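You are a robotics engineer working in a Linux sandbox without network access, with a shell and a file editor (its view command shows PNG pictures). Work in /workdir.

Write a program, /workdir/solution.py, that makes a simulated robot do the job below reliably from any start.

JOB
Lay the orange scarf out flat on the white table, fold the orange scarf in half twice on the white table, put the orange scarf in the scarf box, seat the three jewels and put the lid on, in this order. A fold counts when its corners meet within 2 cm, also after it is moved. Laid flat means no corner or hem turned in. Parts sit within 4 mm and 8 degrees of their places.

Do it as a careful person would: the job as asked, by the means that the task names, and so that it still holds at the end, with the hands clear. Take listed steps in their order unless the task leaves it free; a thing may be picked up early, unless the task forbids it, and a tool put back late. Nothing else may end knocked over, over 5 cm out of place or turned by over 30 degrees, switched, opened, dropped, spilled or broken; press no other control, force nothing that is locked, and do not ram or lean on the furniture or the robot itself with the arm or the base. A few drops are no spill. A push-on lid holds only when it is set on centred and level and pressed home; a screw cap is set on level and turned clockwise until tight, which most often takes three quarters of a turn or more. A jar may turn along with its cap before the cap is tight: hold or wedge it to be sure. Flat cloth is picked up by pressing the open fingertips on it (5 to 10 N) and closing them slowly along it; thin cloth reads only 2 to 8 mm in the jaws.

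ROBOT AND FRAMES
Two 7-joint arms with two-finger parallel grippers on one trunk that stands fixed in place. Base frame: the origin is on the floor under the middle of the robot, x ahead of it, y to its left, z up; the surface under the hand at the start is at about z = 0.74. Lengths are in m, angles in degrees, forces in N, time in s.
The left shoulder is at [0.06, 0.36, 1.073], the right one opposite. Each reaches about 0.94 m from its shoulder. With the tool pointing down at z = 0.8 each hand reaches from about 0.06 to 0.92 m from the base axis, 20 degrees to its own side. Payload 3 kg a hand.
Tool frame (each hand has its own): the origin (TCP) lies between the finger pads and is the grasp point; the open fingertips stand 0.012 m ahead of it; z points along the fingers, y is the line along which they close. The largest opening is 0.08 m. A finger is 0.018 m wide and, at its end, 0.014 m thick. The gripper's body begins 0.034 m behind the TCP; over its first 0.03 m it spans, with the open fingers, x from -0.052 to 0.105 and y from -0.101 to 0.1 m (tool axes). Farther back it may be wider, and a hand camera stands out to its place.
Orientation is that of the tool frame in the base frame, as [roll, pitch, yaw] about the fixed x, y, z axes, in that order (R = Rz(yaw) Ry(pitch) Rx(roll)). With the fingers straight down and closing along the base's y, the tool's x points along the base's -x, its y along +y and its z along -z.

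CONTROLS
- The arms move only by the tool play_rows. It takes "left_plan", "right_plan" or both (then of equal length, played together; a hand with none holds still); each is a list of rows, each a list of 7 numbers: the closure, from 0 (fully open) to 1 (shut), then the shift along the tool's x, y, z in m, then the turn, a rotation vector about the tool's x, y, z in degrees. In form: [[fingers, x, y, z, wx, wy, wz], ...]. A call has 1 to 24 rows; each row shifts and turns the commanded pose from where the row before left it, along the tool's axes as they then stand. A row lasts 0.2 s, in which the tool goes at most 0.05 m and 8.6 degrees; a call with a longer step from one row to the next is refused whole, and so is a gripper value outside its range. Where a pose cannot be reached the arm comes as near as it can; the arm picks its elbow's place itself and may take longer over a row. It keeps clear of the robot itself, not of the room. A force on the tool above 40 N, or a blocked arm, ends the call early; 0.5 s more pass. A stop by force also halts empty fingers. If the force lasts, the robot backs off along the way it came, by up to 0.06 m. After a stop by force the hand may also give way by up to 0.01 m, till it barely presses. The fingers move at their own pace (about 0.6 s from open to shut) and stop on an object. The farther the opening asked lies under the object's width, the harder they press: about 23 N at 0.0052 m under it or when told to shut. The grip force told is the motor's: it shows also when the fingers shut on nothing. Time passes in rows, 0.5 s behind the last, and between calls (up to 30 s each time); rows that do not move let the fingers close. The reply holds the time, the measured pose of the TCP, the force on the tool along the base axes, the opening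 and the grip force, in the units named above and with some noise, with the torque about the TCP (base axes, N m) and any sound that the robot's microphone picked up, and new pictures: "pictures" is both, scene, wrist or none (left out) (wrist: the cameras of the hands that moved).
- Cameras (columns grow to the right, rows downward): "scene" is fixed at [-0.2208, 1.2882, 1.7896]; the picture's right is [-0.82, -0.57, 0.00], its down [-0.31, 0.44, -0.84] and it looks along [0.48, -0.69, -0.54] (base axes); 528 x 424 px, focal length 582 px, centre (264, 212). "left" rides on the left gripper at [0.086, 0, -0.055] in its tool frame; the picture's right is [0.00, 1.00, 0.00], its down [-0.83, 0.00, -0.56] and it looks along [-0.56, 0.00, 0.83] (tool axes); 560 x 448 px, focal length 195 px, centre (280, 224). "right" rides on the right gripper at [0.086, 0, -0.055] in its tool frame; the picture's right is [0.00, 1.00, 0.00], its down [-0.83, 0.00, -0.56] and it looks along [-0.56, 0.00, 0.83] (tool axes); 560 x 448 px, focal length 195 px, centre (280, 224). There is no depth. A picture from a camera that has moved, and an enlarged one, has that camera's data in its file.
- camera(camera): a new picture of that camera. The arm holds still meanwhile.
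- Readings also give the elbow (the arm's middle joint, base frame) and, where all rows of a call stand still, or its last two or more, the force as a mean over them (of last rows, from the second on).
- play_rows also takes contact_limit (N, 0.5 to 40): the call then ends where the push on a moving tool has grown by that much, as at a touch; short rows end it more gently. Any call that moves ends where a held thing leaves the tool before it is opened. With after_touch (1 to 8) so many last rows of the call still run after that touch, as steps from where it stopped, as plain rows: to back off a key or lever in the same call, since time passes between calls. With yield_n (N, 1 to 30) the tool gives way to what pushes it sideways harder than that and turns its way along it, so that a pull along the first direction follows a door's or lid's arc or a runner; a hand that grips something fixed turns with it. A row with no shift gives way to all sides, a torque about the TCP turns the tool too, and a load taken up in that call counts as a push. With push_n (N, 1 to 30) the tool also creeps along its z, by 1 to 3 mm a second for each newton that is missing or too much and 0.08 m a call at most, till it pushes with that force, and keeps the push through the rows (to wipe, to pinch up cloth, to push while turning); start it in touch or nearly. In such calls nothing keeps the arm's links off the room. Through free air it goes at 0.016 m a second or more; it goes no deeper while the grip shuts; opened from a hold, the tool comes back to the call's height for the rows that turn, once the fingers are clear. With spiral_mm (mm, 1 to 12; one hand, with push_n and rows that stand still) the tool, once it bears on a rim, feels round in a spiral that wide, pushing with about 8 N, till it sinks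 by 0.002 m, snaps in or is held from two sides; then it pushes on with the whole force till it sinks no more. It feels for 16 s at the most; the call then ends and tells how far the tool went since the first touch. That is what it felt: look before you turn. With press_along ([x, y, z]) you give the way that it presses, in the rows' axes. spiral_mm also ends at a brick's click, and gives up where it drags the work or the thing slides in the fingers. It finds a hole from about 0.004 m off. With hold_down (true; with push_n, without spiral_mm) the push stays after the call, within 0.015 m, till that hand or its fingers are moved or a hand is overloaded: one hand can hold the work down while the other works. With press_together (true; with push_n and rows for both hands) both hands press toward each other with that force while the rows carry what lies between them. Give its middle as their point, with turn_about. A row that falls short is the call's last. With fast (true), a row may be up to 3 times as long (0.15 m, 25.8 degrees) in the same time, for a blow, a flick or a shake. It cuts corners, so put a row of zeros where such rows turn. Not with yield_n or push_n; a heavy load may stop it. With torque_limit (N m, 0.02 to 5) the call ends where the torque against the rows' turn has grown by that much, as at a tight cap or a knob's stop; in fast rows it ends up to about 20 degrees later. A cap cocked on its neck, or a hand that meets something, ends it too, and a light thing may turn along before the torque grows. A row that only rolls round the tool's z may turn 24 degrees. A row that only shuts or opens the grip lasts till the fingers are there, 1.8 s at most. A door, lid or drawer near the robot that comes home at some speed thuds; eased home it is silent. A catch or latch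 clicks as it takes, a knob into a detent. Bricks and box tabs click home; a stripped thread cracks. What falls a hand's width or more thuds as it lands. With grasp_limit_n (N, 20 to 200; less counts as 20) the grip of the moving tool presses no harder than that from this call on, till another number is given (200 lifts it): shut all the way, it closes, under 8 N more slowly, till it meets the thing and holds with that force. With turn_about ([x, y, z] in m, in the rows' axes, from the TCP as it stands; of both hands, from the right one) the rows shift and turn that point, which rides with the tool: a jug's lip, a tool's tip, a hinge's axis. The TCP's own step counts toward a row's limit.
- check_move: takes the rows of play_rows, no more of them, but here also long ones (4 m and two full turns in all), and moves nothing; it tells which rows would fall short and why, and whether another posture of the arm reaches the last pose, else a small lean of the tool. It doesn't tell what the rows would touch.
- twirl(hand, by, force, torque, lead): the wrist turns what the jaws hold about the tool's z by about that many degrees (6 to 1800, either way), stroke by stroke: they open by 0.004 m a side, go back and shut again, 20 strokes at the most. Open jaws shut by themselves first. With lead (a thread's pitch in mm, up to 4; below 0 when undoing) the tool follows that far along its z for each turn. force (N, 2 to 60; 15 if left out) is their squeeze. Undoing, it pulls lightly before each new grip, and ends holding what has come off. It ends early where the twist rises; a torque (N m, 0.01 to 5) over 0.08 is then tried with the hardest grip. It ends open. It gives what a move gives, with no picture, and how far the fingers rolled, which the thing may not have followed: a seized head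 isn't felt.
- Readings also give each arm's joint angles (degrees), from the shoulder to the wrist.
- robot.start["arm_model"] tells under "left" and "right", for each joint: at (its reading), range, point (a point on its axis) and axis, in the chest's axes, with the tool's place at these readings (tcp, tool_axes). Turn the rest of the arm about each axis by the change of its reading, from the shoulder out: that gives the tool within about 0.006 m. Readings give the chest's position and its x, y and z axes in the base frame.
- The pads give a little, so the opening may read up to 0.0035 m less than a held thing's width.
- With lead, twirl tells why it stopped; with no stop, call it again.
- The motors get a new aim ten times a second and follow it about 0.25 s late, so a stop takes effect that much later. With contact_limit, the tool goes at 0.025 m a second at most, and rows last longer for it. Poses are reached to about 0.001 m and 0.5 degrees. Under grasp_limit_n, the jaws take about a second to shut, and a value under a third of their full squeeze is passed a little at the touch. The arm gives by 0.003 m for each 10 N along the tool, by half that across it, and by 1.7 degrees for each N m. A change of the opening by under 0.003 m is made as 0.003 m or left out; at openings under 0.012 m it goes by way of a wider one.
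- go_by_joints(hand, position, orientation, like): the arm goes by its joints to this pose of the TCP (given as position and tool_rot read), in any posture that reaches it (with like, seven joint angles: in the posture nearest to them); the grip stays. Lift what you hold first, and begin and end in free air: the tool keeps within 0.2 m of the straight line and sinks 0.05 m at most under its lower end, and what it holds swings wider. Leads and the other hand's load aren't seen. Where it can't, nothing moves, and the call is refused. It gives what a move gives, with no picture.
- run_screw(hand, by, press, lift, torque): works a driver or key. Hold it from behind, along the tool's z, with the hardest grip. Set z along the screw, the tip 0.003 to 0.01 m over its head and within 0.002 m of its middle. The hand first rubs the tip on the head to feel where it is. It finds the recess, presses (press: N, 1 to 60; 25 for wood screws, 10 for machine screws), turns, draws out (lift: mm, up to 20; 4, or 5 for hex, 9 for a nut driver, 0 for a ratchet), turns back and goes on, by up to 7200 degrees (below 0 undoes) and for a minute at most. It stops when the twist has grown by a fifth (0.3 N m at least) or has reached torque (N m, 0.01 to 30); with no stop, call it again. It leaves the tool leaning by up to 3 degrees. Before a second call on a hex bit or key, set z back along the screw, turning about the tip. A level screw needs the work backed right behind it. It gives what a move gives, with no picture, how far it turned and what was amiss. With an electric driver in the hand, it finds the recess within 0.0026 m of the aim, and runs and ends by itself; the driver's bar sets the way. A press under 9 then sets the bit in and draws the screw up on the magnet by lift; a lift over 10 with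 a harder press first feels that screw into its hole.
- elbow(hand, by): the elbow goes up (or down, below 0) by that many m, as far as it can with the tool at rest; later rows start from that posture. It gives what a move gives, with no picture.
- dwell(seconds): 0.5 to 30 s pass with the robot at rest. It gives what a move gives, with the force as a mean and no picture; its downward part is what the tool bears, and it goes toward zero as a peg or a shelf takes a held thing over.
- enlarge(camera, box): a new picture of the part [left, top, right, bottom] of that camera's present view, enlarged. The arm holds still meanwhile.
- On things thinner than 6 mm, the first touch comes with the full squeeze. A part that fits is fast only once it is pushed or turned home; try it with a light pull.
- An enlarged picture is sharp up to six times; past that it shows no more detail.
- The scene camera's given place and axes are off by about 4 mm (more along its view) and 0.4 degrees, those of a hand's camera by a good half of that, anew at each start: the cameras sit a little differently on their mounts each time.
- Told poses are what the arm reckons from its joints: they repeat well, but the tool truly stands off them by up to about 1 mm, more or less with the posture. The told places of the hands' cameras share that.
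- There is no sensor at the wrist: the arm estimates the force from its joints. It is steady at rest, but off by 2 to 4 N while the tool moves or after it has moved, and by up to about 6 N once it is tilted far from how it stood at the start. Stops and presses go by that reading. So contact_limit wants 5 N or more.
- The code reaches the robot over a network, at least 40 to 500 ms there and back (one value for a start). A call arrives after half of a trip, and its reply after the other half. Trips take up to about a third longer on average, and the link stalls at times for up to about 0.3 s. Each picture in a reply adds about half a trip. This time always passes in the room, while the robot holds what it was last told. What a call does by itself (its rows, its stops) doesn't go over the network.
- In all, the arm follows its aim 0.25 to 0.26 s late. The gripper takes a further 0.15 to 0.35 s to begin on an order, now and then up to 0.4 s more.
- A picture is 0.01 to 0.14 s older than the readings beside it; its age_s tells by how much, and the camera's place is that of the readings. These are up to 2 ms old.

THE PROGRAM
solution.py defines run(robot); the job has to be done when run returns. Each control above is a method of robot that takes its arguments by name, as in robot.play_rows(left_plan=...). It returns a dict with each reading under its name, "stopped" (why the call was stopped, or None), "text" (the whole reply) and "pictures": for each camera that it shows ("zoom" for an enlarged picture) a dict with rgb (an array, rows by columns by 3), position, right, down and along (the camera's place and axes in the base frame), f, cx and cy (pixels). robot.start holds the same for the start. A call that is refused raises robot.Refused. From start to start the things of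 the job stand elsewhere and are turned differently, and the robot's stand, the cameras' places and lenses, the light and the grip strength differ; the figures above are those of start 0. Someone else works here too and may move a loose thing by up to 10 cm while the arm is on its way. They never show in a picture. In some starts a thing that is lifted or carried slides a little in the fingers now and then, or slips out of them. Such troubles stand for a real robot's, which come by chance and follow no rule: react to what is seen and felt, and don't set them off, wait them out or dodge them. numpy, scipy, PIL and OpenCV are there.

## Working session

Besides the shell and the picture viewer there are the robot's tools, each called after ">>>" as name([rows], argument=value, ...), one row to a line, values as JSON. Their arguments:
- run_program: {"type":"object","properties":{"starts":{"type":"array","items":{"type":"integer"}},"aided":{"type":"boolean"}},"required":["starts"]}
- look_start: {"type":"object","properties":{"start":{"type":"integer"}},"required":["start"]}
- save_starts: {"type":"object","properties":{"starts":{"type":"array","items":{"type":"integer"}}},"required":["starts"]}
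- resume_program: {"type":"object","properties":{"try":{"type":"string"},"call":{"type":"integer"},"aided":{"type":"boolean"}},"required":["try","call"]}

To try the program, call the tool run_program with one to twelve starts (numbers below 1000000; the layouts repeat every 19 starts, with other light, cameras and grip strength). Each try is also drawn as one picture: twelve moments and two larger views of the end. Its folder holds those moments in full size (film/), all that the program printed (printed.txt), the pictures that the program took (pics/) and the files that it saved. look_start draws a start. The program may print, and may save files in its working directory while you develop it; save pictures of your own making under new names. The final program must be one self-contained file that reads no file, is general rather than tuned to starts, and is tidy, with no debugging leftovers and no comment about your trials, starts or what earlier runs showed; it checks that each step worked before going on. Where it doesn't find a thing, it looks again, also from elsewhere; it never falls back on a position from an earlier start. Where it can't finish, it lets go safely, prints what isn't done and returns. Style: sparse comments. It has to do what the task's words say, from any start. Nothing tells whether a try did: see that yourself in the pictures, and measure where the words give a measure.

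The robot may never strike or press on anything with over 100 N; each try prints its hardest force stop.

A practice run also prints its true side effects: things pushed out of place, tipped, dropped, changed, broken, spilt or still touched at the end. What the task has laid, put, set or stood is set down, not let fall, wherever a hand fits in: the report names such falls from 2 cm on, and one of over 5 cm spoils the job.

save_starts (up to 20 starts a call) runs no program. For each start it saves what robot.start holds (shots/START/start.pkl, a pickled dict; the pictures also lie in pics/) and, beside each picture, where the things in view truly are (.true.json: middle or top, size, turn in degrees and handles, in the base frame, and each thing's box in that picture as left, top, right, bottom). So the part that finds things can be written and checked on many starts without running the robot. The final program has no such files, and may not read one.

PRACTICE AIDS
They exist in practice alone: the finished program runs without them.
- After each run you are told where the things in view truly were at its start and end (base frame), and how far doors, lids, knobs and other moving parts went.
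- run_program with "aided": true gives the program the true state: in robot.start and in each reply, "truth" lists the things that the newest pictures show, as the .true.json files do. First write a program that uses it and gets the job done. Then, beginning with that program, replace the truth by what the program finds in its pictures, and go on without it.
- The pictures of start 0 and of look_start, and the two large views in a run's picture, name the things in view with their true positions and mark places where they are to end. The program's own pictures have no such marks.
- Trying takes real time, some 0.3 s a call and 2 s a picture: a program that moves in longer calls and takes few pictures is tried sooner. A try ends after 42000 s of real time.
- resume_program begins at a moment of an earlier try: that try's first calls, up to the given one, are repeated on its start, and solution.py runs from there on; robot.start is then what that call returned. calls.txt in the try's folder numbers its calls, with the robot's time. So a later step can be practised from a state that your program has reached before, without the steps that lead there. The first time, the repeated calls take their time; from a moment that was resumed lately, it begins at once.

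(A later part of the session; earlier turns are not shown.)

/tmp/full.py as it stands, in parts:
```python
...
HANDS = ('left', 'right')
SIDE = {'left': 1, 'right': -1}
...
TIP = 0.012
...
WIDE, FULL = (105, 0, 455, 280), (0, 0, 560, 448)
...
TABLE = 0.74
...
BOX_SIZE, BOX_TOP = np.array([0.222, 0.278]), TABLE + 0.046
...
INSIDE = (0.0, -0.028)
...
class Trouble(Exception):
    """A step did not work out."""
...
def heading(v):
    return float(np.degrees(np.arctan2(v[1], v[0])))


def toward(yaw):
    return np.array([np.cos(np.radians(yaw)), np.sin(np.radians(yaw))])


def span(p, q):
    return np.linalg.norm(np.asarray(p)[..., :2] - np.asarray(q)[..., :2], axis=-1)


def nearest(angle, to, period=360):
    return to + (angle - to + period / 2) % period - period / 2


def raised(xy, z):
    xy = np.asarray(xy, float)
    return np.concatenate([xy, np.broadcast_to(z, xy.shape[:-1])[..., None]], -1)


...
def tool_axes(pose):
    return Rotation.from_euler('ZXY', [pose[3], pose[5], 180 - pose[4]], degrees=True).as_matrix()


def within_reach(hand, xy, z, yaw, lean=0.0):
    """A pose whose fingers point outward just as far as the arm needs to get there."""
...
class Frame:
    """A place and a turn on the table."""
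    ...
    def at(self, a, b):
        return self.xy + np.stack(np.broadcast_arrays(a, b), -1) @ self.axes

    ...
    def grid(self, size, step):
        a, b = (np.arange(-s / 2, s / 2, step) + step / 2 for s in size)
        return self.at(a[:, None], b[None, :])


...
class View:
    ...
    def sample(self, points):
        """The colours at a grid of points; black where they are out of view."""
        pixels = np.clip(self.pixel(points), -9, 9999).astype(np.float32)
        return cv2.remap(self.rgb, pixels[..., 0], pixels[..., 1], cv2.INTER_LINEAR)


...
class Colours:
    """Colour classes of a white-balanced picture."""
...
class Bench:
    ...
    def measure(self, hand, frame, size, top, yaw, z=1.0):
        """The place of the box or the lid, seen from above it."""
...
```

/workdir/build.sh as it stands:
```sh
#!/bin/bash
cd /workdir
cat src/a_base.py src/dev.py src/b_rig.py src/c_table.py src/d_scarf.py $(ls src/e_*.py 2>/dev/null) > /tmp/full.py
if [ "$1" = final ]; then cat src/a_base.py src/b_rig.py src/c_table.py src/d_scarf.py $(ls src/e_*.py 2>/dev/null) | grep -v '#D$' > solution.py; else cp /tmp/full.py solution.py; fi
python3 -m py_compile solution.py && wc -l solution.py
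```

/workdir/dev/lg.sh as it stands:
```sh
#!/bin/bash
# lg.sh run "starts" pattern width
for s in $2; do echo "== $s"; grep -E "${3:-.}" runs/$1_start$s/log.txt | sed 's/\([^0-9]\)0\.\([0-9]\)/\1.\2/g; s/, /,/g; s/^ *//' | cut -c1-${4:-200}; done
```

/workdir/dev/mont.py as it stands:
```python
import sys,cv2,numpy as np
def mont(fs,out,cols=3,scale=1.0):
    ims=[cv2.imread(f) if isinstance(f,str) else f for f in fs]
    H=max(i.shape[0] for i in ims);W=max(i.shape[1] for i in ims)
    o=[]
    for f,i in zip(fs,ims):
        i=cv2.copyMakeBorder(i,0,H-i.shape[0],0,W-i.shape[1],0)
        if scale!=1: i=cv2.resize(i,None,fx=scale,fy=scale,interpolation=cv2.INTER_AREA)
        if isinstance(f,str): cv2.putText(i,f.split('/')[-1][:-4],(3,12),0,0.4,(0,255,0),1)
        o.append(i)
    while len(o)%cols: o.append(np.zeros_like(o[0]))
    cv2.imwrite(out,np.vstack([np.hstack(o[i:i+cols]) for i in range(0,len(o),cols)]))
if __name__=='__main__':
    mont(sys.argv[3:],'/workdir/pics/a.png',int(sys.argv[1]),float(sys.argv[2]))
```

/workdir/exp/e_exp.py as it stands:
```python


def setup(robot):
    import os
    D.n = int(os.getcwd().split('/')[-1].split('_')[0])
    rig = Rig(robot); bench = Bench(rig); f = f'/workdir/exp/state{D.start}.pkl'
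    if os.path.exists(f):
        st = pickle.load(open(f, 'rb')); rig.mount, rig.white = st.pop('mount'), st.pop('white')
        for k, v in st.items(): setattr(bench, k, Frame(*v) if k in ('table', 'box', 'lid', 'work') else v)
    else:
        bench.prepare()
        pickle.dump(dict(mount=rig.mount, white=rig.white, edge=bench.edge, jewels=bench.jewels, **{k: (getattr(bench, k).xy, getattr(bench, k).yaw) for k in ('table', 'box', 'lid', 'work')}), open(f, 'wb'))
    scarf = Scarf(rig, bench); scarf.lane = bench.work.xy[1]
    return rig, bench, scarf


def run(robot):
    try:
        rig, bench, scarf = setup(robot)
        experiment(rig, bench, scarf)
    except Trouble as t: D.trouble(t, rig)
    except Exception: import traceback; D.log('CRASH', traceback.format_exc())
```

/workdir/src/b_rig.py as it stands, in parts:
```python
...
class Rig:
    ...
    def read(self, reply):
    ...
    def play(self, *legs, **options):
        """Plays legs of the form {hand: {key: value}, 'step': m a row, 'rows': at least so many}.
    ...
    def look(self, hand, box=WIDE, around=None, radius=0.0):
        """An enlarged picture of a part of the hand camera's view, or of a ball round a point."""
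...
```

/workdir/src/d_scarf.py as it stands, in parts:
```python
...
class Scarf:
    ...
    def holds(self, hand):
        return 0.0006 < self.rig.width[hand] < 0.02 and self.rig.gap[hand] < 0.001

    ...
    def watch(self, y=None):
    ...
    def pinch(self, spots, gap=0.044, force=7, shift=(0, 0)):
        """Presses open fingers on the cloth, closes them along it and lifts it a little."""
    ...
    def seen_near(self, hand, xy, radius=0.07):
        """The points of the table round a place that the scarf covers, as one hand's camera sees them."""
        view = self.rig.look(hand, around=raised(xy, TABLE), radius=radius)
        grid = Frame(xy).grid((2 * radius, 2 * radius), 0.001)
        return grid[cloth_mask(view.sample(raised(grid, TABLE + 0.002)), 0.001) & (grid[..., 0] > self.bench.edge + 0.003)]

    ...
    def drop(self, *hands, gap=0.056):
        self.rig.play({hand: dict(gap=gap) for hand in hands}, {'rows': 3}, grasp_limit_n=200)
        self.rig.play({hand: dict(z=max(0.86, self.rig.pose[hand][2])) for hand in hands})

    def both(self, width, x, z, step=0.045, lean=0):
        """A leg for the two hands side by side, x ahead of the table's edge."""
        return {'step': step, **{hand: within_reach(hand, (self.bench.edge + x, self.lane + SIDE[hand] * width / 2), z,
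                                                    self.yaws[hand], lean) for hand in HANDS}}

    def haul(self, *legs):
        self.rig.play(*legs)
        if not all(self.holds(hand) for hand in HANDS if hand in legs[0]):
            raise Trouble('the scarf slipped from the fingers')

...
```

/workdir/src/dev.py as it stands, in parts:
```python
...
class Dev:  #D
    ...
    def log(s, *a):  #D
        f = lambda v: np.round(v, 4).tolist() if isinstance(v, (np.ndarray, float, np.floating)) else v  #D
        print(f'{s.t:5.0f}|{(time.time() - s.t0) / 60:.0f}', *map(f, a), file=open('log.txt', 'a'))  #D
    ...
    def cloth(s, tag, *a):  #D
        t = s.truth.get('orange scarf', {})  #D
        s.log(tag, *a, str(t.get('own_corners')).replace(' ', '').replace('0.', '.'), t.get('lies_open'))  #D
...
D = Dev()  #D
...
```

```bash
cd /workdir && cp exp/e_exp.py src/ && cat > src/e_z.py <<'EOF'


def shots(rig, tag, *pairs):
    for h, xy in pairs: rig.look(h, around=raised(xy, TABLE), radius=0.05)
    D.cloth(tag)


def centre_fold(self, sheet, gap=0.034):
    rig = self.rig
    local = sheet.frame.local(sheet.points)
    middles = {}
    for hand in HANDS:
        out = local[:, 1] * SIDE[hand]
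        strip = local[np.abs(out - (out.max() - 0.05)) < 0.015, 0]
        along = (strip.min() + strip.max()) / 2
        middles[hand] = sheet.frame.at(along, SIDE[hand] * (out[np.abs(local[:, 0] - along) < 0.01].max() - 0.014))
    yaw = heading(middles['left'] - middles['right']) - 90
    width = span(*middles.values())
    D.cloth('middles', middles['left'], middles['right'], yaw, width)
    if not self.pinch({hand: dict(xy=middles[hand], yaw=yaw + self.SQUARE_ON[hand], lean=0, roll=0) for hand in HANDS}, gap):
        raise Trouble('not pinched')
    self.yaws = self.SQUARE_ON
    self.haul({**{hand: dict(z=0.96) for hand in HANDS}, 'step': 0.03}, self.both(width, -0.025, 0.97), self.both(width, -0.025, 0.87, 0.035))
    rig.look('left', FULL); D.cloth('hanging')
    self.haul(self.both(width, 0.08, 0.80, 0.03), self.both(width, 0.24, 0.78, 0.03))
    self.drop(*HANDS)


def experiment(rig, bench, scarf):
    sheet = scarf.watch()
    L, R = sheet.corner[scarf.NEAR_LEFT], sheet.corner[scarf.NEAR_RIGHT]
    yaw = heading(L - R) - 90
    spots = {hand: dict(xy=Frame(c, yaw).at(0.016, -0.016 * SIDE[hand]), yaw=yaw + scarf.SQUARE_ON[hand], lean=0, roll=0) for hand, c in zip(HANDS, (L, R))}
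    scarf.pinch(spots)
    scarf.drop('left')
    shots(rig, 'left after 2 s', ('left', L))
    rig.read(rig.robot.dwell(seconds=30))
    scarf.drop('right')
    shots(rig, 'right after 35 s', ('right', R), ('left', L))
    rig.read(rig.robot.dwell(seconds=4))
    shots(rig, 'later', ('right', R))
    sheet = scarf.watch()
    centre_fold(scarf, sheet)
    sheet = scarf.watch()
EOF
./build.sh; grep -n "" runs/009_start10/calls.txt | sed -n 24,34p | cut -c1-200
```

```text
1403 solution.py
24:24 46.7 s play_rows
25:25 46.9 s camera
26:26 48.6 s play_rows
27:27 48.8 s camera
28:28 53.1 s play_rows
29:29 53.2 s camera
30:30 57.7 s play_rows
31:31 59.2 s play_rows
32:32 64.3 s play_rows
33:33 64.4 s camera
34:34 66.2 s play_rows
```

>>> resume_program(try="009_start10", call=29, aided=true)

```text
start 10: the program ran to its end; ended at 164 s after 35 calls; force stops 0; side effects: none; picture: runs/027_start10/film.png
truly, at the start (base frame, m): orange scarf middle [0.601, -0.034, 0.759], its own corners [[0.602, 0.106, 0.741], [0.679, 0.024, 0.741], [0.535, -0.069, 0.743], [0.608, 0.03, 0.794]], 21% lying open; white table top [0.635, 0.04, 0.74], turned 0.0 degrees; scarf box inside top [0.737, 0.391, 0.744], turned 117.0 degrees; scarf box middle [0.725, 0.416, 0.763], turned 27.0 degrees; scarf box lid middle [0.684, -0.374, 0.761], turned -30.0 degrees; scarf ring middle [0.432, -0.225, 0.752], turned 99.0 degrees; round brooch middle [0.475, -0.143, 0.749], turned 83.0 degrees; square brooch middle [0.445, -0.373, 0.749], turned -102.0 degrees
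truly, at the end (base frame, m): orange scarf middle [0.541, 0.023, 0.742], its own corners [[0.461, 0.192, 0.741], [0.465, -0.152, 0.758], [0.461, -0.156, 0.759], [0.461, 0.194, 0.742]], 50% lying open; white table top [0.635, 0.04, 0.74], turned 0.0 degrees; scarf box inside top [0.737, 0.391, 0.744], turned 117.0 degrees; scarf box middle [0.725, 0.416, 0.763], turned 27.0 degrees; scarf box lid middle [0.684, -0.374, 0.761], turned -30.0 degrees; scarf ring middle [0.432, -0.225, 0.752], turned 99.0 degrees; round brooch middle [0.475, -0.143, 0.749], turned 83.0 degrees; square brooch middle [0.445, -0.373, 0.749], turned -102.0 degrees
```

```bash
cd /workdir && dev/lg.sh 027 10 . 260; python3 dev/v.py 027_10; python3 dev/v.py cols=4 w=400 027_10:0..11
```

```text
== 10
53|9    TEXT ['taken']
62|10 untwist left [114.1,61.9,-108.8] [50.7,-2.7,-12.1]
62|10 watch [.3536,.3566] .12 -6.6893 [.0159,.0024,.0207,.0037] [1,1,0,1] [[.799,.2,.741],[.761,-.137,.746],[.415,-.098,.741],[.463,.243,.741]] .96
79|12 pinched {'left': .0022,'right': .0022} [[.787,.203,.741],[.745,-.136,.746],[.431,-.1,.762],[.478,.242,.763]] .92
82|13 left after 2 s [[.787,.203,.741],[.745,-.136,.746],[.431,-.1,.762],[.45,.247,.741]] .94
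116|19 right after 35 s [[.787,.203,.741],[.745,-.136,.746],[.406,-.099,.741],[.45,.247,.741]] .96
122|19 later [[.787,.203,.741],[.745,-.136,.746],[.406,-.099,.741],[.45,.247,.741]] .96
128|19 watch [.3519,.3586] .1208 -6.4188 [.0145,.006,.0187,.0059] [1,1,0,1] [[.787,.203,.741],[.745,-.136,.746],[.406,-.099,.741],[.45,.247,.741]] .96
128|19 middles [.6165,.2216] [.5772,-.0983] -7.0161 .3223 [[.787,.203,.741],[.745,-.136,.746],[.406,-.099,.741],[.45,.247,.741]] .96
145|21 pinched {'left': .0022,'right': .0021} [[.771,.206,.741],[.729,-.135,.745],[.417,-.101,.741],[.468,.249,.741]] .88
149|22 hanging [[.329,.192,.703],[.34,-.152,.698],[.335,-.159,.695],[.329,.194,.701]] .09
164|24 watch [.1814,.3639] .0625 .5338 [.0128,.0101,.0079,.0097] [1,1,1,1] [[.461,.192,.741],[.465,-.152,.758],[.461,-.156,.759],[.461,.194,.742]] .5
027_10 0:outline@62 1:pinch@79 2:shots@82 3:shots@116 4:shots@116 5:shots@122 6:outline@128 7:pinch@145 8:centre_fold@149 9:outline@164
```

View /workdir/pics/a.png

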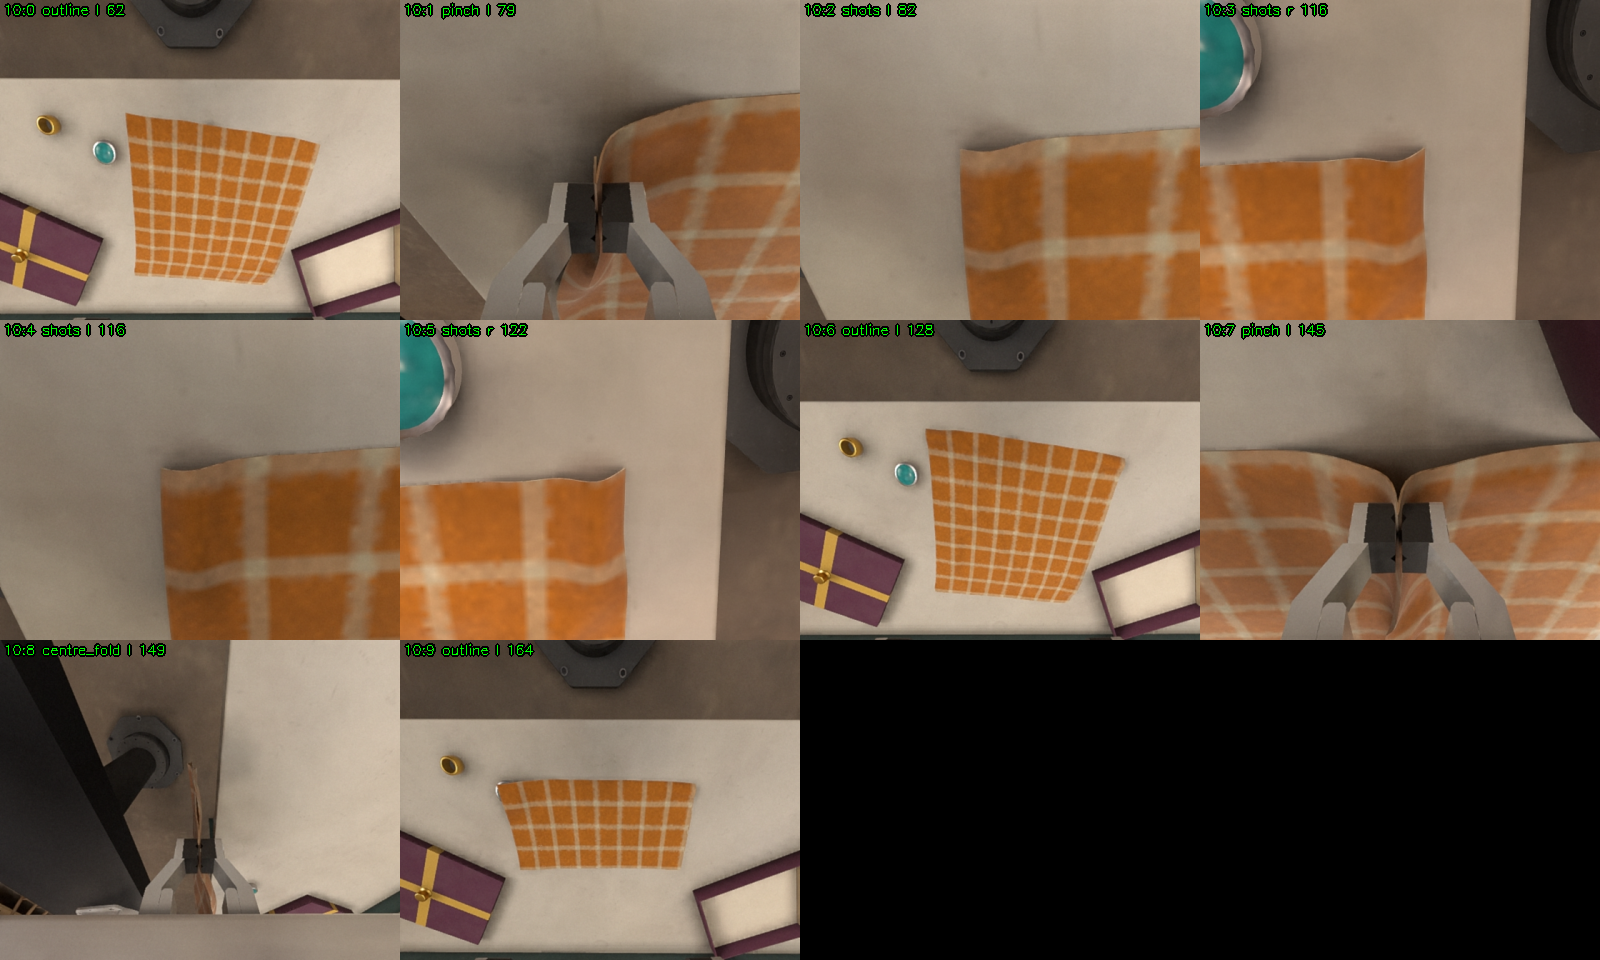

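```bash
cd /workdir && for r in 016 017 018 019 020 021 022; do echo "#### $r"; sed -n '/^def experiment/,$p' runs/${r}_start10/solution.py | grep -nE "pinch|for " | cut -c1-190 | head -8; grep -E "pinched|behind|try|variant" runs/${r}_start10/log.txt | sed 's/\([^0-9]\)0\.\([0-9]\)/\1.\2/g; s/, /,/g; s/^ *//' | cut -c1-170 | head -8; done; cat runs/027_start10/calls.txt | tail -16; cat dev/lay.py | head -30
```

```text
#### 016
102|7 pinched {'left': .0019,'right': .0015} [[.407,.244,.741],[.407,-.101,.741],[.422,-.103,.742],[.426,.248,.743]] .46
120|8 pinched {'left': .0,'right': .0018} [[.404,.237,.741],[.405,-.103,.741],[.43,-.111,.741],[.434,.238,.744]] .42
138|10 pinched {'left': .0016,'right': .0025} [[.412,.227,.741],[.405,-.108,.741],[.429,-.122,.743],[.44,.22,.745]] .4
#### 017
#### 018
#### 019
#### 020
#### 021
149|3 pinched {'left': .003} [[.4,.222,.742],[.409,-.084,.76],[.404,-.085,.771],[.393,.223,.742]] .48
151|3 behind .0 .003 [[.4,.222,.742],[.409,-.07,.793],[.404,-.071,.805],[.393,.223,.742]] .46
168|5 pinched {'right': .0024} [[.407,.22,.742],[.42,-.071,.782],[.409,-.071,.788],[.399,.222,.741]] .44
170|5 behind .0 .0024 [[.407,.22,.742],[.42,-.07,.782],[.409,-.071,.788],[.399,.222,.741]] .43
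#### 022
2:    arms('start'); D.log({h: rig.pose[h].round(3).tolist() for h in HANDS})
5:    for lane in (0.104, 0.03, -0.06):
7:        for leans in ((12, 28), (20, 20), (20, 30), (30, 30), (10, 40)):
8:            D.log(lane, leans, probe(rig, [scarf.both(0.142, x, z, 0.03, leans) for x, z in path]))
49 125.0 s play_rows
50 128.0 s play_rows
51 128.2 s enlarge
52 133.3 s play_rows
53 135.0 s play_rows
54 143.4 s play_rows
55 144.9 s play_rows
56 145.0 s enlarge
57 149.2 s play_rows
58 149.3 s enlarge
59 153.2 s play_rows
60 155.5 s play_rows
61 157.3 s play_rows
62 160.7 s play_rows
63 163.7 s play_rows
64 163.9 s enlarge
import json,glob,cv2,numpy as np,sys
sys.path.insert(0,'/workdir/dev')
from mont import mont
def truth(s):
    T={}
    for f in glob.glob(f'/workdir/shots/{s}/pics/*.true.json'):
        for t in json.load(open(f))['things']: T[t['name']]=t
    return T
if __name__=='__main__':
  ims=[]
  for s in range(19):
    T=truth(s); im=np.full((200,460,3),255,np.uint8)
    P=lambda p:(int(230-(p[1]-0.05)*320),int(195-(p[0]-0.35)*320))
    def rect(c,sz,yaw,col):
        a=np.radians(yaw);e=np.array([np.cos(a),np.sin(a)]);n=np.array([-e[1],e[0]])
        cv2.polylines(im,[np.array([P(np.array(c[:2])+i*e*sz[0]/2+j*n*sz[1]/2) for i,j in((1,1),(1,-1),(-1,-1),(-1,1))])],True,col,1)
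    for n,t in T.items():
        if n=='orange scarf':
            cv2.polylines(im,[np.array([P(c) for c in t['corners']])],True,(0,128,255),1)
            for c in t['own_corners']: cv2.circle(im,P(c),2,(0,0,255) if c[2]<0.748 else (255,0,0),-1)
        elif 'size' in t: rect(t.get('centre',t.get('top')),t['size'],t['yaw'],(0,0,0))
    cv2.line(im,P((0.35,0)),P((0.37,0)),(0,0,0),2)
    cv2.putText(im,str(s),(3,15),0,0.5,(0,128,0),2)
    ims.append(im)
    print(s,sorted(set(T)-{'orange scarf','white table','scarf box inside','scarf box','scarf box lid','scarf ring','round brooch','square brooch'}),[T[k]['size'] for k in('scarf box','scarf box lid','scarf ring','round brooch','square brooch') if k in T] if s<3 else len(T))
  mont(ims,'/workdir/pics/a.png',3,1.0)
```

```bash
cd /workdir && for r in 016 017 018 019 020; do echo "#### $r"; tail -22 runs/${r}_start10/solution.py | grep -E "for |force|roll" | cut -c1-210 | head -4; grep -vE "TEXT" runs/${r}_start10/log.txt | sed 's/\([^0-9]\)0\.\([0-9]\)/\1.\2/g; s/, /,/g; s/^ *//' | cut -c1-170 | head -7; done; python3 dev/lay.py >/dev/null
```

```text
#### 016
    # (closing along, gap, inset along closing, inset across, force)
      for way, gap, along, across, force in plans:
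        for hand in HANDS:
            if way == 'x': spots[hand] = dict(xy=corner + (along, -s * across), yaw=-90 * s, lean=0, roll=0)
91|6 TRY ('x',.03,.032,.014,8) [[.41,.241,.742],[.407,-.102,.741],[.404,-.104,.741],[.404,.246,.741]] .51
102|7 pinched {'left': .0019,'right': .0015} [[.407,.244,.741],[.407,-.101,.741],[.422,-.103,.742],[.426,.248,.743]] .46
103|7 lifted {'left': .0019,'right': .0015} [[.405,.244,.741],[.407,-.101,.741],[.434,-.103,.779],[.442,.247,.782]] .43
108|7 dropped [[.405,.244,.741],[.406,-.101,.741],[.437,-.101,.742],[.438,.247,.75]] .43
108|7 TRY ('y',.03,.032,.014,8) [[.405,.244,.741],[.406,-.101,.741],[.437,-.101,.742],[.438,.247,.75]] .43
120|8 pinched {'left': .0,'right': .0018} [[.404,.237,.741],[.405,-.103,.741],[.43,-.111,.741],[.434,.238,.744]] .42
121|9 lifted {'left': .0,'right': .0018} [[.404,.23,.742],[.398,-.112,.741],[.436,-.121,.778],[.432,.227,.745]] .42
#### 017
      for _ in range(2):
        for hand in HANDS:
            spots[hand] = dict(xy=corner + (gap / 2 - 0.004 + TIP * np.sin(np.radians(r0)) * -1, -s * 0.016), yaw=-90 * s, lean=0, roll=r0 * s)
        D.cloth('TRY', (gap, r0, r1, force, shift))
91|0 TRY (.05,3,3,10,0) [[.41,.241,.742],[.407,-.102,.741],[.404,-.104,.741],[.404,.246,.741]] .51
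97|0 pressed {'left': [.4244,.2254,.7536,-90.2,.0,2.3],'right': [.4243,-.0848,.754,89.9913,.2002,-2.5]} .755 [-5.3,-2.2,9.6] [.1,-4.0,9.6]
101|1 closed {'left': [.4254,.2259,.7535,-90.0119,-.2004,3.4],'right': [.4255,-.0847,.7536,89.9741,.4008,-3.6999]} {'left': .0092,'right': .0097} [-2.5,-1.3,9.6] [1.5,-1.
103|2 lifted {'left': .0029,'right': .0065} [[.425,.239,.79],[.425,-.098,.79],[.423,-.098,.799],[.424,.239,.794]] .4
107|2 dropped [[.375,.245,.741],[.382,-.103,.741],[.379,-.099,.741],[.381,.244,.742]] .5
107|2 TRY (.05,3,3,10,0) [[.375,.245,.741],[.382,-.103,.741],[.379,-.099,.741],[.381,.244,.742]] .5
111|3 pressed {'left': [.395,.2284,.7532,-89.9,.0,2.6],'right': [.4,-.0829,.7535,90.0,.0,-2.5]} .755 [-2.1,-.8,11.3] [.9,-2.7,8.0]
#### 018
      for _ in range(2):
        for hand in HANDS:
            spots[hand] = dict(xy=corner + (gap / 2 - 0.004 + TIP * np.sin(np.radians(r0)) * -1, -s * 0.016), yaw=-90 * s, lean=0, roll=r0 * s)
        D.cloth('TRY', (gap, r0, r1, force, shift))
91|0 TRY (.05,3,6,10,.02) [[.41,.241,.742],[.407,-.102,.741],[.404,-.104,.741],[.404,.246,.741]] .51
97|0 pressed {'left': [.4249,.2255,.7536,-90.1,.0,2.4],'right': [.4239,-.0848,.754,90.0913,.2002,-2.5]} .755 [-2.5,-.9,9.1] [.3,-3.4,9.4]
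99|0 closed {'left': [.434,.2252,.7538,-89.8853,.2005,4.2],'right': [.4348,-.0847,.7538,90.2,.0,-4.0]} {'left': .015,'right': .0159} [-.4,-.6,-.3] [.0,-1.1,9.1]
103|1 lifted {'left': .0095,'right': .0025} [[.391,.232,.743],[.435,-.1,.796],[.433,-.103,.805],[.43,.244,.8]] .42
108|1 dropped [[.391,.235,.743],[.388,-.101,.741],[.379,-.101,.741],[.387,.243,.741]] .48
108|1 TRY (.05,3,6,10,.02) [[.391,.235,.743],[.388,-.101,.741],[.379,-.101,.741],[.387,.243,.741]] .48
111|2 pressed {'left': [.4066,.2189,.7537,-90.3,-.0,2.2],'right': [.3999,-.0843,.7536,90.0,.0,-2.6]} .755 [-1.5,-2.0,10.0] [-1.3,-1.7,9.3]
#### 019
      for _ in range(2):
        for hand in HANDS:
            spots[hand] = dict(xy=corner + (gap / 2 - 0.004 + TIP * np.sin(np.radians(r0)) * -1, -s * 0.016), yaw=-90 * s, lean=0, roll=r0 * s)
        D.cloth('TRY', (gap, r0, r1, force, shift))
91|0 TRY (.04,8,8,8,.016) [[.41,.241,.742],[.407,-.102,.741],[.404,-.104,.741],[.404,.246,.741]] .51
97|0 pressed {'left': [.4187,.2259,.7564,-90.013,-.1008,7.4],'right': [.4191,-.0846,.7568,89.9737,.2017,-7.5]} .7577 [-2.8,-1.1,6.5] [-.5,-3.9,10.6]
100|1 closed {'left': [.4336,.2252,.7542,-90.3288,-.2021,8.1999],'right': [.4348,-.0849,.7549,89.9148,-.1011,-8.4]} {'left': .0019,'right': .0019} [-1.3,-.6,1.5] [1.0,-2.
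104|1 lifted {'left': .0019,'right': .0019} [[.412,.244,.743],[.4,-.095,.741],[.436,-.105,.796],[.435,.245,.797]] .46
109|2 dropped [[.411,.244,.741],[.4,-.095,.741],[.385,-.104,.741],[.388,.247,.742]] .52
109|2 TRY (.04,8,8,8,.016) [[.411,.244,.741],[.4,-.095,.741],[.385,-.104,.741],[.388,.247,.742]] .52
114|2 pressed {'left': [.403,.2278,.7567,-89.887,.1008,7.4],'right': [.3992,-.0797,.7562,90.1,.0,-7.5]} .7577 [-3.1,-2.4,7.8] [-.3,-3.7,7.7]
#### 020
      for _ in range(2):
        for hand in HANDS:
            spots[hand] = dict(xy=corner + (gap / 2 - 0.004 + TIP * np.sin(np.radians(r0)) * -1, -s * 0.016), yaw=-90 * s, lean=0, roll=r0 * s)
        D.cloth('TRY', (gap, r0, r1, force, shift))
91|0 TRY (.05,0,0,16,.01) [[.41,.241,.742],[.407,-.102,.741],[.404,-.104,.741],[.404,.246,.741]] .51
97|1 pressed {'left': [.4254,.2254,.7533,-90.2031,-.3,.6],'right': [.4252,-.0841,.7536,89.7972,.2,-.8]} .753 [-3.3,-1.4,14.6] [-2.0,-3.2,15.2]
100|1 closed {'left': [.4349,.2258,.7538,-90.2965,-.4,-.5],'right': [.4349,-.0839,.754,90.0014,.2,.4]} {'left': .0096,'right': .009} [-5.3,-.4,15.5] [-.5,-3.2,16.4]
102|2 lifted {'left': .009,'right': .0029} [[.384,.236,.742],[.434,-.1,.79],[.434,-.1,.799],[.429,.246,.795]] .45
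107|2 dropped [[.381,.236,.741],[.397,-.108,.741],[.393,-.099,.741],[.394,.246,.743]] .49
107|2 TRY (.05,0,0,16,.01) [[.381,.236,.741],[.397,-.108,.741],[.393,-.099,.741],[.394,.246,.743]] .49
111|3 pressed {'left': [.4023,.2195,.7533,-89.8024,-.2,.7],'right': [.4155,-.0822,.7534,89.8,.0,-.8]} .753 [-1.9,-.4,16.0] [-2.7,-3.3,14.3]
```

View /workdir/pics/a.png

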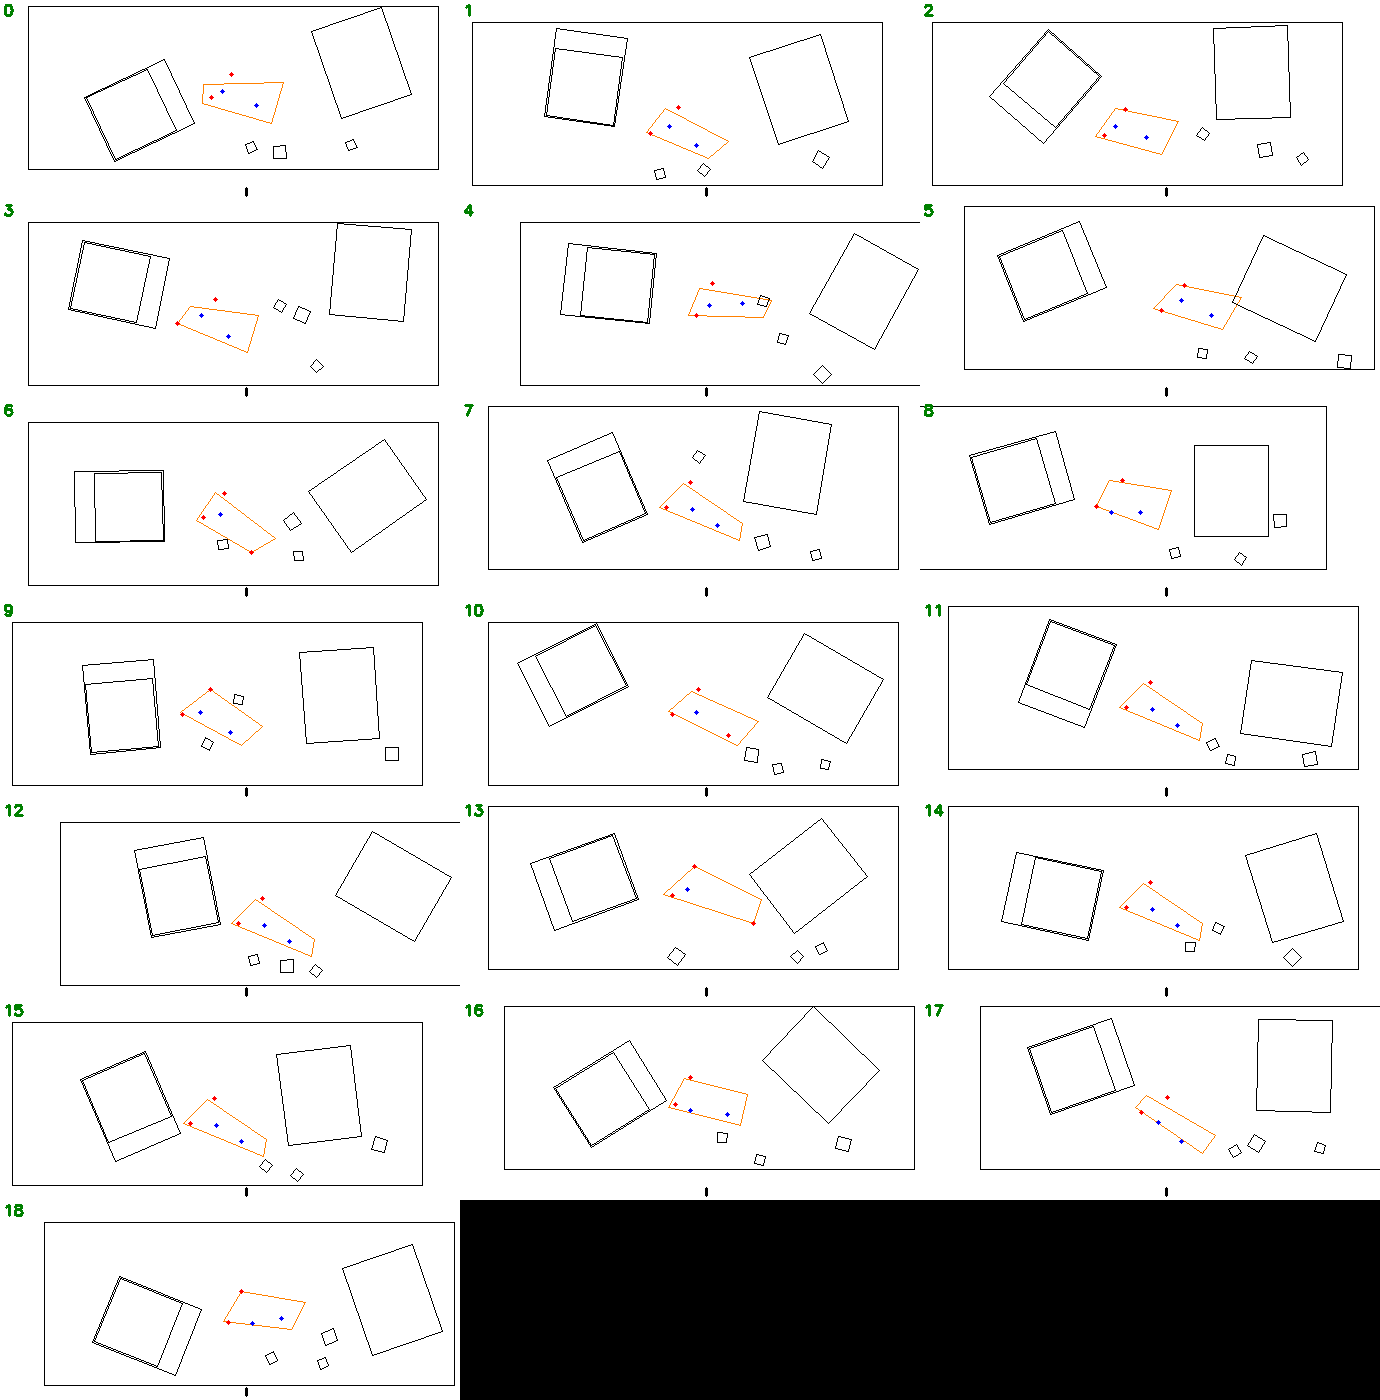

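```bash
cd /workdir && sed -n '/^def probe/,/^def experiment/p' runs/022_start10/solution.py | head -30; grep -vE "TEXT" runs/022_start10/log.txt | cut -c1-260 | head -12
```

```text
def probe(rig, legs):
    rows = {h: [] for h in HANDS}; pose = {h: rig.pose[h].copy() for h in HANDS}
    for leg in legs:
        for h in HANDS:
            new = np.append(pose[h], 0)
            for k, v in leg.get(h, {}).items(): new[slice(2) if k == 'xy' else rig.KEYS.index(k)] = v
            A, B = tool_axes(pose[h]), tool_axes(new)
            rows[h].append([1.0, *map(float, A.T @ (new[:3] - pose[h][:3])), *map(float, Rotation.from_matrix(A.T @ B).as_rotvec(degrees=True))]); pose[h] = new[:6]
    t = rig.robot.check_move(left_plan=rows['left'], right_plan=rows['right'])['text']
    return 'ok' if 'every row is in reach' in t else t[:150].replace('\n', ' ')
def experiment(rig, bench, scarf):
  175|7 start ([0.02, 0.24, 1.38], [139, 29, -131, 131, 46, 73, -101]) ([0.12, -0.31, 1.39], [26, -2, 12, 118, 22, 52, -64])
  175|7 {'left': [0.497, 0.175, 1.12, -89.763, 21.8, 0.093], 'right': [0.497, 0.033, 1.12, 90.363, 21.8, -0.093]}
  175|7 0.104 (12, 28) ok
  175|7 0.104 (20, 20) ok
  175|7 0.104 (20, 30) ok
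  175|7 0.104 (30, 30) ok
  175|7 0.104 (10, 40) ok
  175|7 0.03 (12, 28) left hand would fall short: row 3 (row 3: the arm would meet the other arm; short by 0.06 m and 0.0 degrees; another posture of the arm reaches the la
  175|7 0.03 (20, 20) left hand would fall short: row 6 (row 6: the arm would meet the other arm; short by 0.111 m and 0.0 degrees; another posture of the arm reaches the l
  175|7 0.03 (20, 30) ok
  175|7 0.03 (30, 30) ok
  175|7 0.03 (10, 40) ok
```

```bash
cd /workdir && cat > src/e_z.py <<'EOF'


def probe(rig, legs):
    rows = {h: [] for h in HANDS}; pose = {h: rig.pose[h].copy() for h in HANDS}
    for leg in legs:
        for h in HANDS:
            new = np.append(pose[h], 0)
            for k, v in leg.get(h, {}).items(): new[slice(2) if k == 'xy' else rig.KEYS.index(k)] = v
            A, B = tool_axes(pose[h]), tool_axes(new)
            rows[h].append([1.0, *map(float, A.T @ (new[:3] - pose[h][:3])), *map(float, Rotation.from_matrix(A.T @ B).as_rotvec(degrees=True))]); pose[h] = new[:6]
    t = rig.robot.check_move(left_plan=rows['left'], right_plan=rows['right'])['text']
    return 'ok' if 'every row is in reach' in t else t[:130].replace('\n', ' ')


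def middle_of(sheet, axis, sign, inset):
    """A point halfway along one of the sheet's sides, so far inside it."""
    local = sheet.frame.local(sheet.points)
    out, along = local[:, axis] * sign, local[:, 1 - axis]
    strip = along[np.abs(out - (out.max() - 0.05)) < 0.015]
    half = (strip.min() + strip.max()) / 2
    depth = sign * (out[np.abs(along - half) < 0.01].max() - inset)
    return sheet.frame.at(*((depth, half) if axis == 0 else (half, depth)))


def centre_fold(self, sheet, gap=0.034):
    rig = self.rig
    middles = {hand: middle_of(sheet, 1, SIDE[hand], 0.014) for hand in HANDS}
    yaw = heading(middles['left'] - middles['right']) - 90
    width = span(*middles.values())
    D.cloth('middles', middles['left'], middles['right'], yaw, width)
    if not self.pinch({hand: dict(xy=middles[hand], yaw=yaw + self.SQUARE_ON[hand], lean=0, roll=0) for hand in HANDS}, gap):
        raise Trouble('not pinched')
    self.yaws = self.SQUARE_ON
    self.haul({**{hand: dict(z=0.96) for hand in HANDS}, 'step': 0.03}, self.both(width, -0.025, 0.97), self.both(width, -0.025, 0.87, 0.035),
              self.both(width, 0.08, 0.80, 0.03), self.both(width, 0.195, 0.78, 0.03))
    self.drop(*HANDS)


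def pinch_hems(self, hand, hem, side, gap=0.046, lift=0.045):
    rig = self.rig
    for roll, force in ((2.5, 10), (2, 14), (3, 12), (1.5, 16)):
        rig.play({hand: dict(xy=hem.at(0, side * 0.02), z=0.86, yaw=hem.yaw, lean=0, roll=0, gap=gap)})
        local = hem.local(self.seen_near(hand, hem.xy, 0.05)) * (1, side)
        hem = Frame(hem.at(0, side * local[np.abs(local[:, 0]) < 0.012, 1].min(initial=0.02)), hem.yaw)
        D.cloth('layers', hem.xy, roll, force)
        if self.pinch({hand: dict(xy=hem.at(0, side * (gap / 2 - 0.007)), roll=side * roll)}, gap, force):
            rig.play({hand: dict(xy=hem.at(0, side * 0.03), z=TABLE + TIP + lift, roll=0), 'step': 0.015}, {'rows': 1})
            patch = Frame(hem.at(-0.005, side * 0.006), hem.yaw).grid((0.03, 0.02), 0.001)
            left_behind = Colours(rig.look(hand, around=raised(hem.xy, TABLE), radius=0.06).sample(raised(patch, TABLE))).orange.mean()
            D.cloth('behind', left_behind, rig.width[hand])
            if left_behind < 0.05 and self.holds(hand):
                return hem
        rig.play({hand: dict(xy=hem.at(0, side * 0.02), z=0.775, roll=0), 'step': 0.015})
        self.drop(hand)
    raise Trouble('the layers of the scarf were not pinched')


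def centre_fold2(self, sheet):
    rig = self.rig
    near, far = middle_of(sheet, 0, -1, 0), middle_of(sheet, 0, 1, 0.012)
    line = Frame(near, heading(far - near))
    D.cloth('middles', near, far, line.yaw, span(near, far))
    hem = pinch_hems(self, 'left', Frame(line.at(0, 0.007), line.yaw - 90), 1)
    rig.play({'left': dict(xy=hem.at(0, 0.02), z=0.78, roll=22), 'right': dict(xy=far + (0.04, -0.15), z=0.92, yaw=line.yaw + 180, lean=10, roll=0, gap=0.03)})
    D.log('poses', rig.pose['left'], rig.pose['right'])
    choice = None
    for roll, lean in ((10, 10), (15, 15), (22, 10), (22, 20), (30, 10), (30, 20), (30, 30), (38, 20), (38, 30)):
        r = probe(rig, [{'left': dict(roll=roll), 'right': within_reach('right', far + (0.03, 0), 0.86, line.yaw + 180, lean)}, {'right': within_reach('right', far, 0.754, line.yaw + 180, lean)}])
        D.log(roll, lean, r)
        if r == 'ok' and choice is None and roll >= 22: choice = roll, lean
    roll, lean = choice
    rig.play({'left': dict(roll=roll), 'right': within_reach('right', far + (0.03, 0), 0.86, line.yaw + 180, lean)})
    local = line.local(self.seen_near('right', far, 0.05))
    far = line.at(local[np.abs(local[:, 1]) < 0.012, 0].max() - 0.012, 0)
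    D.cloth('crease', far)
    rig.play({'right': within_reach('right', far, 0.80, line.yaw + 180, lean)})
    spot = within_reach('right', far, 0.754, line.yaw + 180, lean)
    if not self.pinch({'right': spot}, 0.03):
        raise Trouble('crease not pinched')
    width = span(near, far) - 0.028
    x0 = rig.pose['left'][0]

    def pair(y, z, step=0.025):
        return {'left': dict(xy=(x0, y + 0.0), z=z, yaw=-90, lean=0, roll=roll + 4), 'right': within_reach('right', (x0 + width, y), z, 180, lean + 4), 'step': step}
    y = line.xy[1]
    legs = [pair(y, 0.86), pair(y + 0.03, 0.96), pair(y + 0.07, 0.96), pair(y + 0.02, 0.9), pair(y - 0.06, 0.82), pair(y - 0.11, 0.78, 0.02)]
    D.log('path', probe(rig, legs))
    self.haul(*legs[:3])
    rig.look('right', FULL); rig.look('left', FULL); D.cloth('hanging')
    self.haul(*legs[3:])
    rig.look('right', FULL); rig.look('left', FULL); D.cloth('laid')
    rig.play({'left': dict(gap=0.04), 'right': dict(gap=0.04)}, {'rows': 3}, grasp_limit_n=200)
    rig.play({'left': dict(z=0.88), 'right': dict(z=0.88, x=x0 + width + 0.02)})


def drag_pack(self, sheet):
    rig, box = self.rig, self.bench.box
    inside = Frame(box.at(*INSIDE), box.yaw)
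    key, turn, side = self.NEAR_LEFT, -90, 1
    yaw, out = sheet.frame.yaw + turn, sheet.frame.yaw + heading(key)
    local = sheet.frame.local(sheet.points)
    hem = Frame(Frame(sheet.corner[key], yaw).at(0.02, 0), yaw)
    pinch_hems(self, 'left', hem, side)
    ways = box.yaw + np.array([45, 135, 225, 315])
    wish = heading(inside.xy - rig.pose['left'][:2])
    way = nearest(min(ways, key=lambda a: abs(nearest(a, wish) - wish)), out)
    end = yaw + way - out
    at = lambda ahead, z, step=0.02, yaw=end: {'left': within_reach('left', inside.xy + ahead * toward(way), z, yaw), 'step': step}
    D.log('way', way, out, wish, end)
    self.haul(at(-0.27, 0.82, yaw=(yaw + end) / 2), at(-0.17, 0.83))
    rig.look('left', FULL); D.cloth('before')
    self.haul(at(-0.04, 0.83))
    rig.look('left', FULL); D.cloth('over')
    self.haul(at(0.05, 0.82), at(0.09, 0.785, 0.012))
    rig.look('left', FULL); D.cloth('in')
    self.drop('left', gap=0.045)
    self.bench.measure('left', box, BOX_SIZE, BOX_TOP, nearest(box.yaw, 0, 90))
    D.cloth('packed')


def experiment(rig, bench, scarf):
    sheet = scarf.watch()
    scarf.lane = 0.07
    centre_fold(scarf, sheet)
    sheet = scarf.watch()
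    centre_fold2(scarf, sheet)
    sheet = scarf.watch()
    drag_pack(scarf, sheet)
EOF
./build.sh
```

```text
1487 solution.py
```

>>> resume_program(try="009_start10", call=29, aided=true)

```text
start 10: the program ran to its end; ended at 183 s after 64 calls; force stops 0; side effects: none; picture: runs/028_start10/film.png
truly, at the start (base frame, m): orange scarf middle [0.601, -0.034, 0.759], its own corners [[0.602, 0.106, 0.741], [0.679, 0.024, 0.741], [0.535, -0.069, 0.743], [0.608, 0.03, 0.794]], 21% lying open; white table top [0.635, 0.04, 0.74], turned 0.0 degrees; scarf box inside top [0.737, 0.391, 0.744], turned 117.0 degrees; scarf box middle [0.725, 0.416, 0.763], turned 27.0 degrees; scarf box lid middle [0.684, -0.374, 0.761], turned -30.0 degrees; scarf ring middle [0.432, -0.225, 0.752], turned 99.0 degrees; round brooch middle [0.475, -0.143, 0.749], turned 83.0 degrees; square brooch middle [0.445, -0.373, 0.749], turned -102.0 degrees
truly, at the end (base frame, m): orange scarf middle [0.444, 0.079, 0.742], its own corners [[0.389, 0.248, 0.742], [0.364, -0.079, 0.738], [0.345, -0.081, 0.719], [0.355, 0.222, 0.736]], 48% lying open; white table top [0.635, 0.04, 0.74], turned 0.0 degrees; scarf box inside top [0.737, 0.391, 0.744], turned 117.0 degrees; scarf box middle [0.725, 0.416, 0.763], turned 27.0 degrees; scarf box lid middle [0.684, -0.374, 0.761], turned -30.0 degrees; scarf ring middle [0.432, -0.225, 0.752], turned 99.0 degrees; round brooch middle [0.475, -0.143, 0.749], turned 83.0 degrees; square brooch middle [0.445, -0.373, 0.749], turned -102.0 degrees
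```

```bash
cd /workdir && dev/lg.sh 028 10 . 240; python3 dev/v.py 028_10; python3 dev/v.py cols=5 w=320 028_10:1..30
```

```text
== 10
53|0    TEXT ['taken']
63|0 untwist left [114.1,62.1,-108.9] [43.9,-2.6,-5.4]
63|0 watch [.3534,.3568] .12 -6.6998 [.016,.0024,.0208,.004] [1,1,0,1] [[.799,.2,.741],[.761,-.137,.746],[.415,-.098,.741],[.463,.243,.741]] .96
63|0 middles [.6275,.2189] [.591,-.0996] -6.5459 .3207 [[.799,.2,.741],[.761,-.137,.746],[.415,-.098,.741],[.463,.243,.741]] .96
78|3 pinched {'left': .0018,'right': .0022} [[.792,.201,.741],[.743,-.138,.746],[.43,-.1,.741],[.48,.246,.741]] .89
97|5 watch [.1786,.3607] .0625 -.2256 [.0148,.0025,.006,.0048] [0,1,1,1] [[.417,.244,.742],[.412,-.102,.741],[.407,-.106,.742],[.415,.242,.742]] .5
97|5 middles [.4075,.0727] [.5715,.0733] .22 .164 [[.417,.244,.742],[.412,-.102,.741],[.407,-.106,.742],[.415,.242,.742]] .5
100|5 layers [.4079,.0797] 2.5 10 [[.417,.244,.742],[.412,-.102,.741],[.407,-.106,.742],[.415,.242,.742]] .5
114|9 pinched {'left': .0024} [[.405,.236,.741],[.399,-.089,.741],[.391,-.098,.742],[.389,.229,.741]] .46
116|9 behind .99 .0024 [[.403,.226,.741],[.399,-.089,.741],[.389,-.088,.741],[.388,.212,.741]] .44
121|9 layers [.4014,.0797] 2 14 [[.405,.238,.742],[.399,-.091,.741],[.39,-.099,.741],[.387,.233,.742]] .49
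136|12 pinched {'left': .0024} [[.393,.234,.742],[.381,-.078,.741],[.368,-.088,.742],[.374,.226,.742]] .46
137|13 behind 1.0 .0022 [[.392,.225,.741],[.379,-.065,.741],[.365,-.07,.741],[.374,.213,.741]] .43
143|13 layers [.397,.0797] 3 12 [[.393,.233,.742],[.379,-.078,.741],[.367,-.085,.741],[.374,.227,.742]] .47
157|16 pinched {'left': .0025} [[.393,.242,.742],[.377,-.08,.741],[.361,-.085,.741],[.363,.216,.741]] .46
158|17 behind 1.0 .0025 [[.39,.238,.741],[.374,-.07,.741],[.355,-.068,.742],[.366,.198,.74]] .44
164|18 layers [.3705,.0796] 1.5 16 [[.392,.24,.742],[.374,-.078,.741],[.354,-.08,.738],[.363,.21,.741]] .48
176|19 pinched {'left': .0021} [[.391,.252,.742],[.367,-.08,.74],[.347,-.074,.722],[.357,.231,.737]] .47
178|20 behind 1.0 .0021 [[.389,.248,.742],[.364,-.065,.738],[.346,-.053,.721],[.355,.219,.739]] .45
182|20 TROUBLE the layers of the scarf were not pinched ['run','experiment','centre_fold2','pinch_hems'] {'left': [.39,.08,.859,-89.9,-.1,.1],'right': [.36,-.6,1.047,.1,.0,.3]} {'left': .0564,'right': .08}
028_10 0:outline@63 1:pinch@78 2:outline@97 3:seen_near@100 4:pinch@114 5:pinch_hems@116 6:seen_near@121 7:pinch@136 8:pinch_hems@137 9:seen_near@143 10:pinch@157 11:pinch_hems@158 12:seen_near@164 13:pinch@176 14:pinch_hems@178
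```

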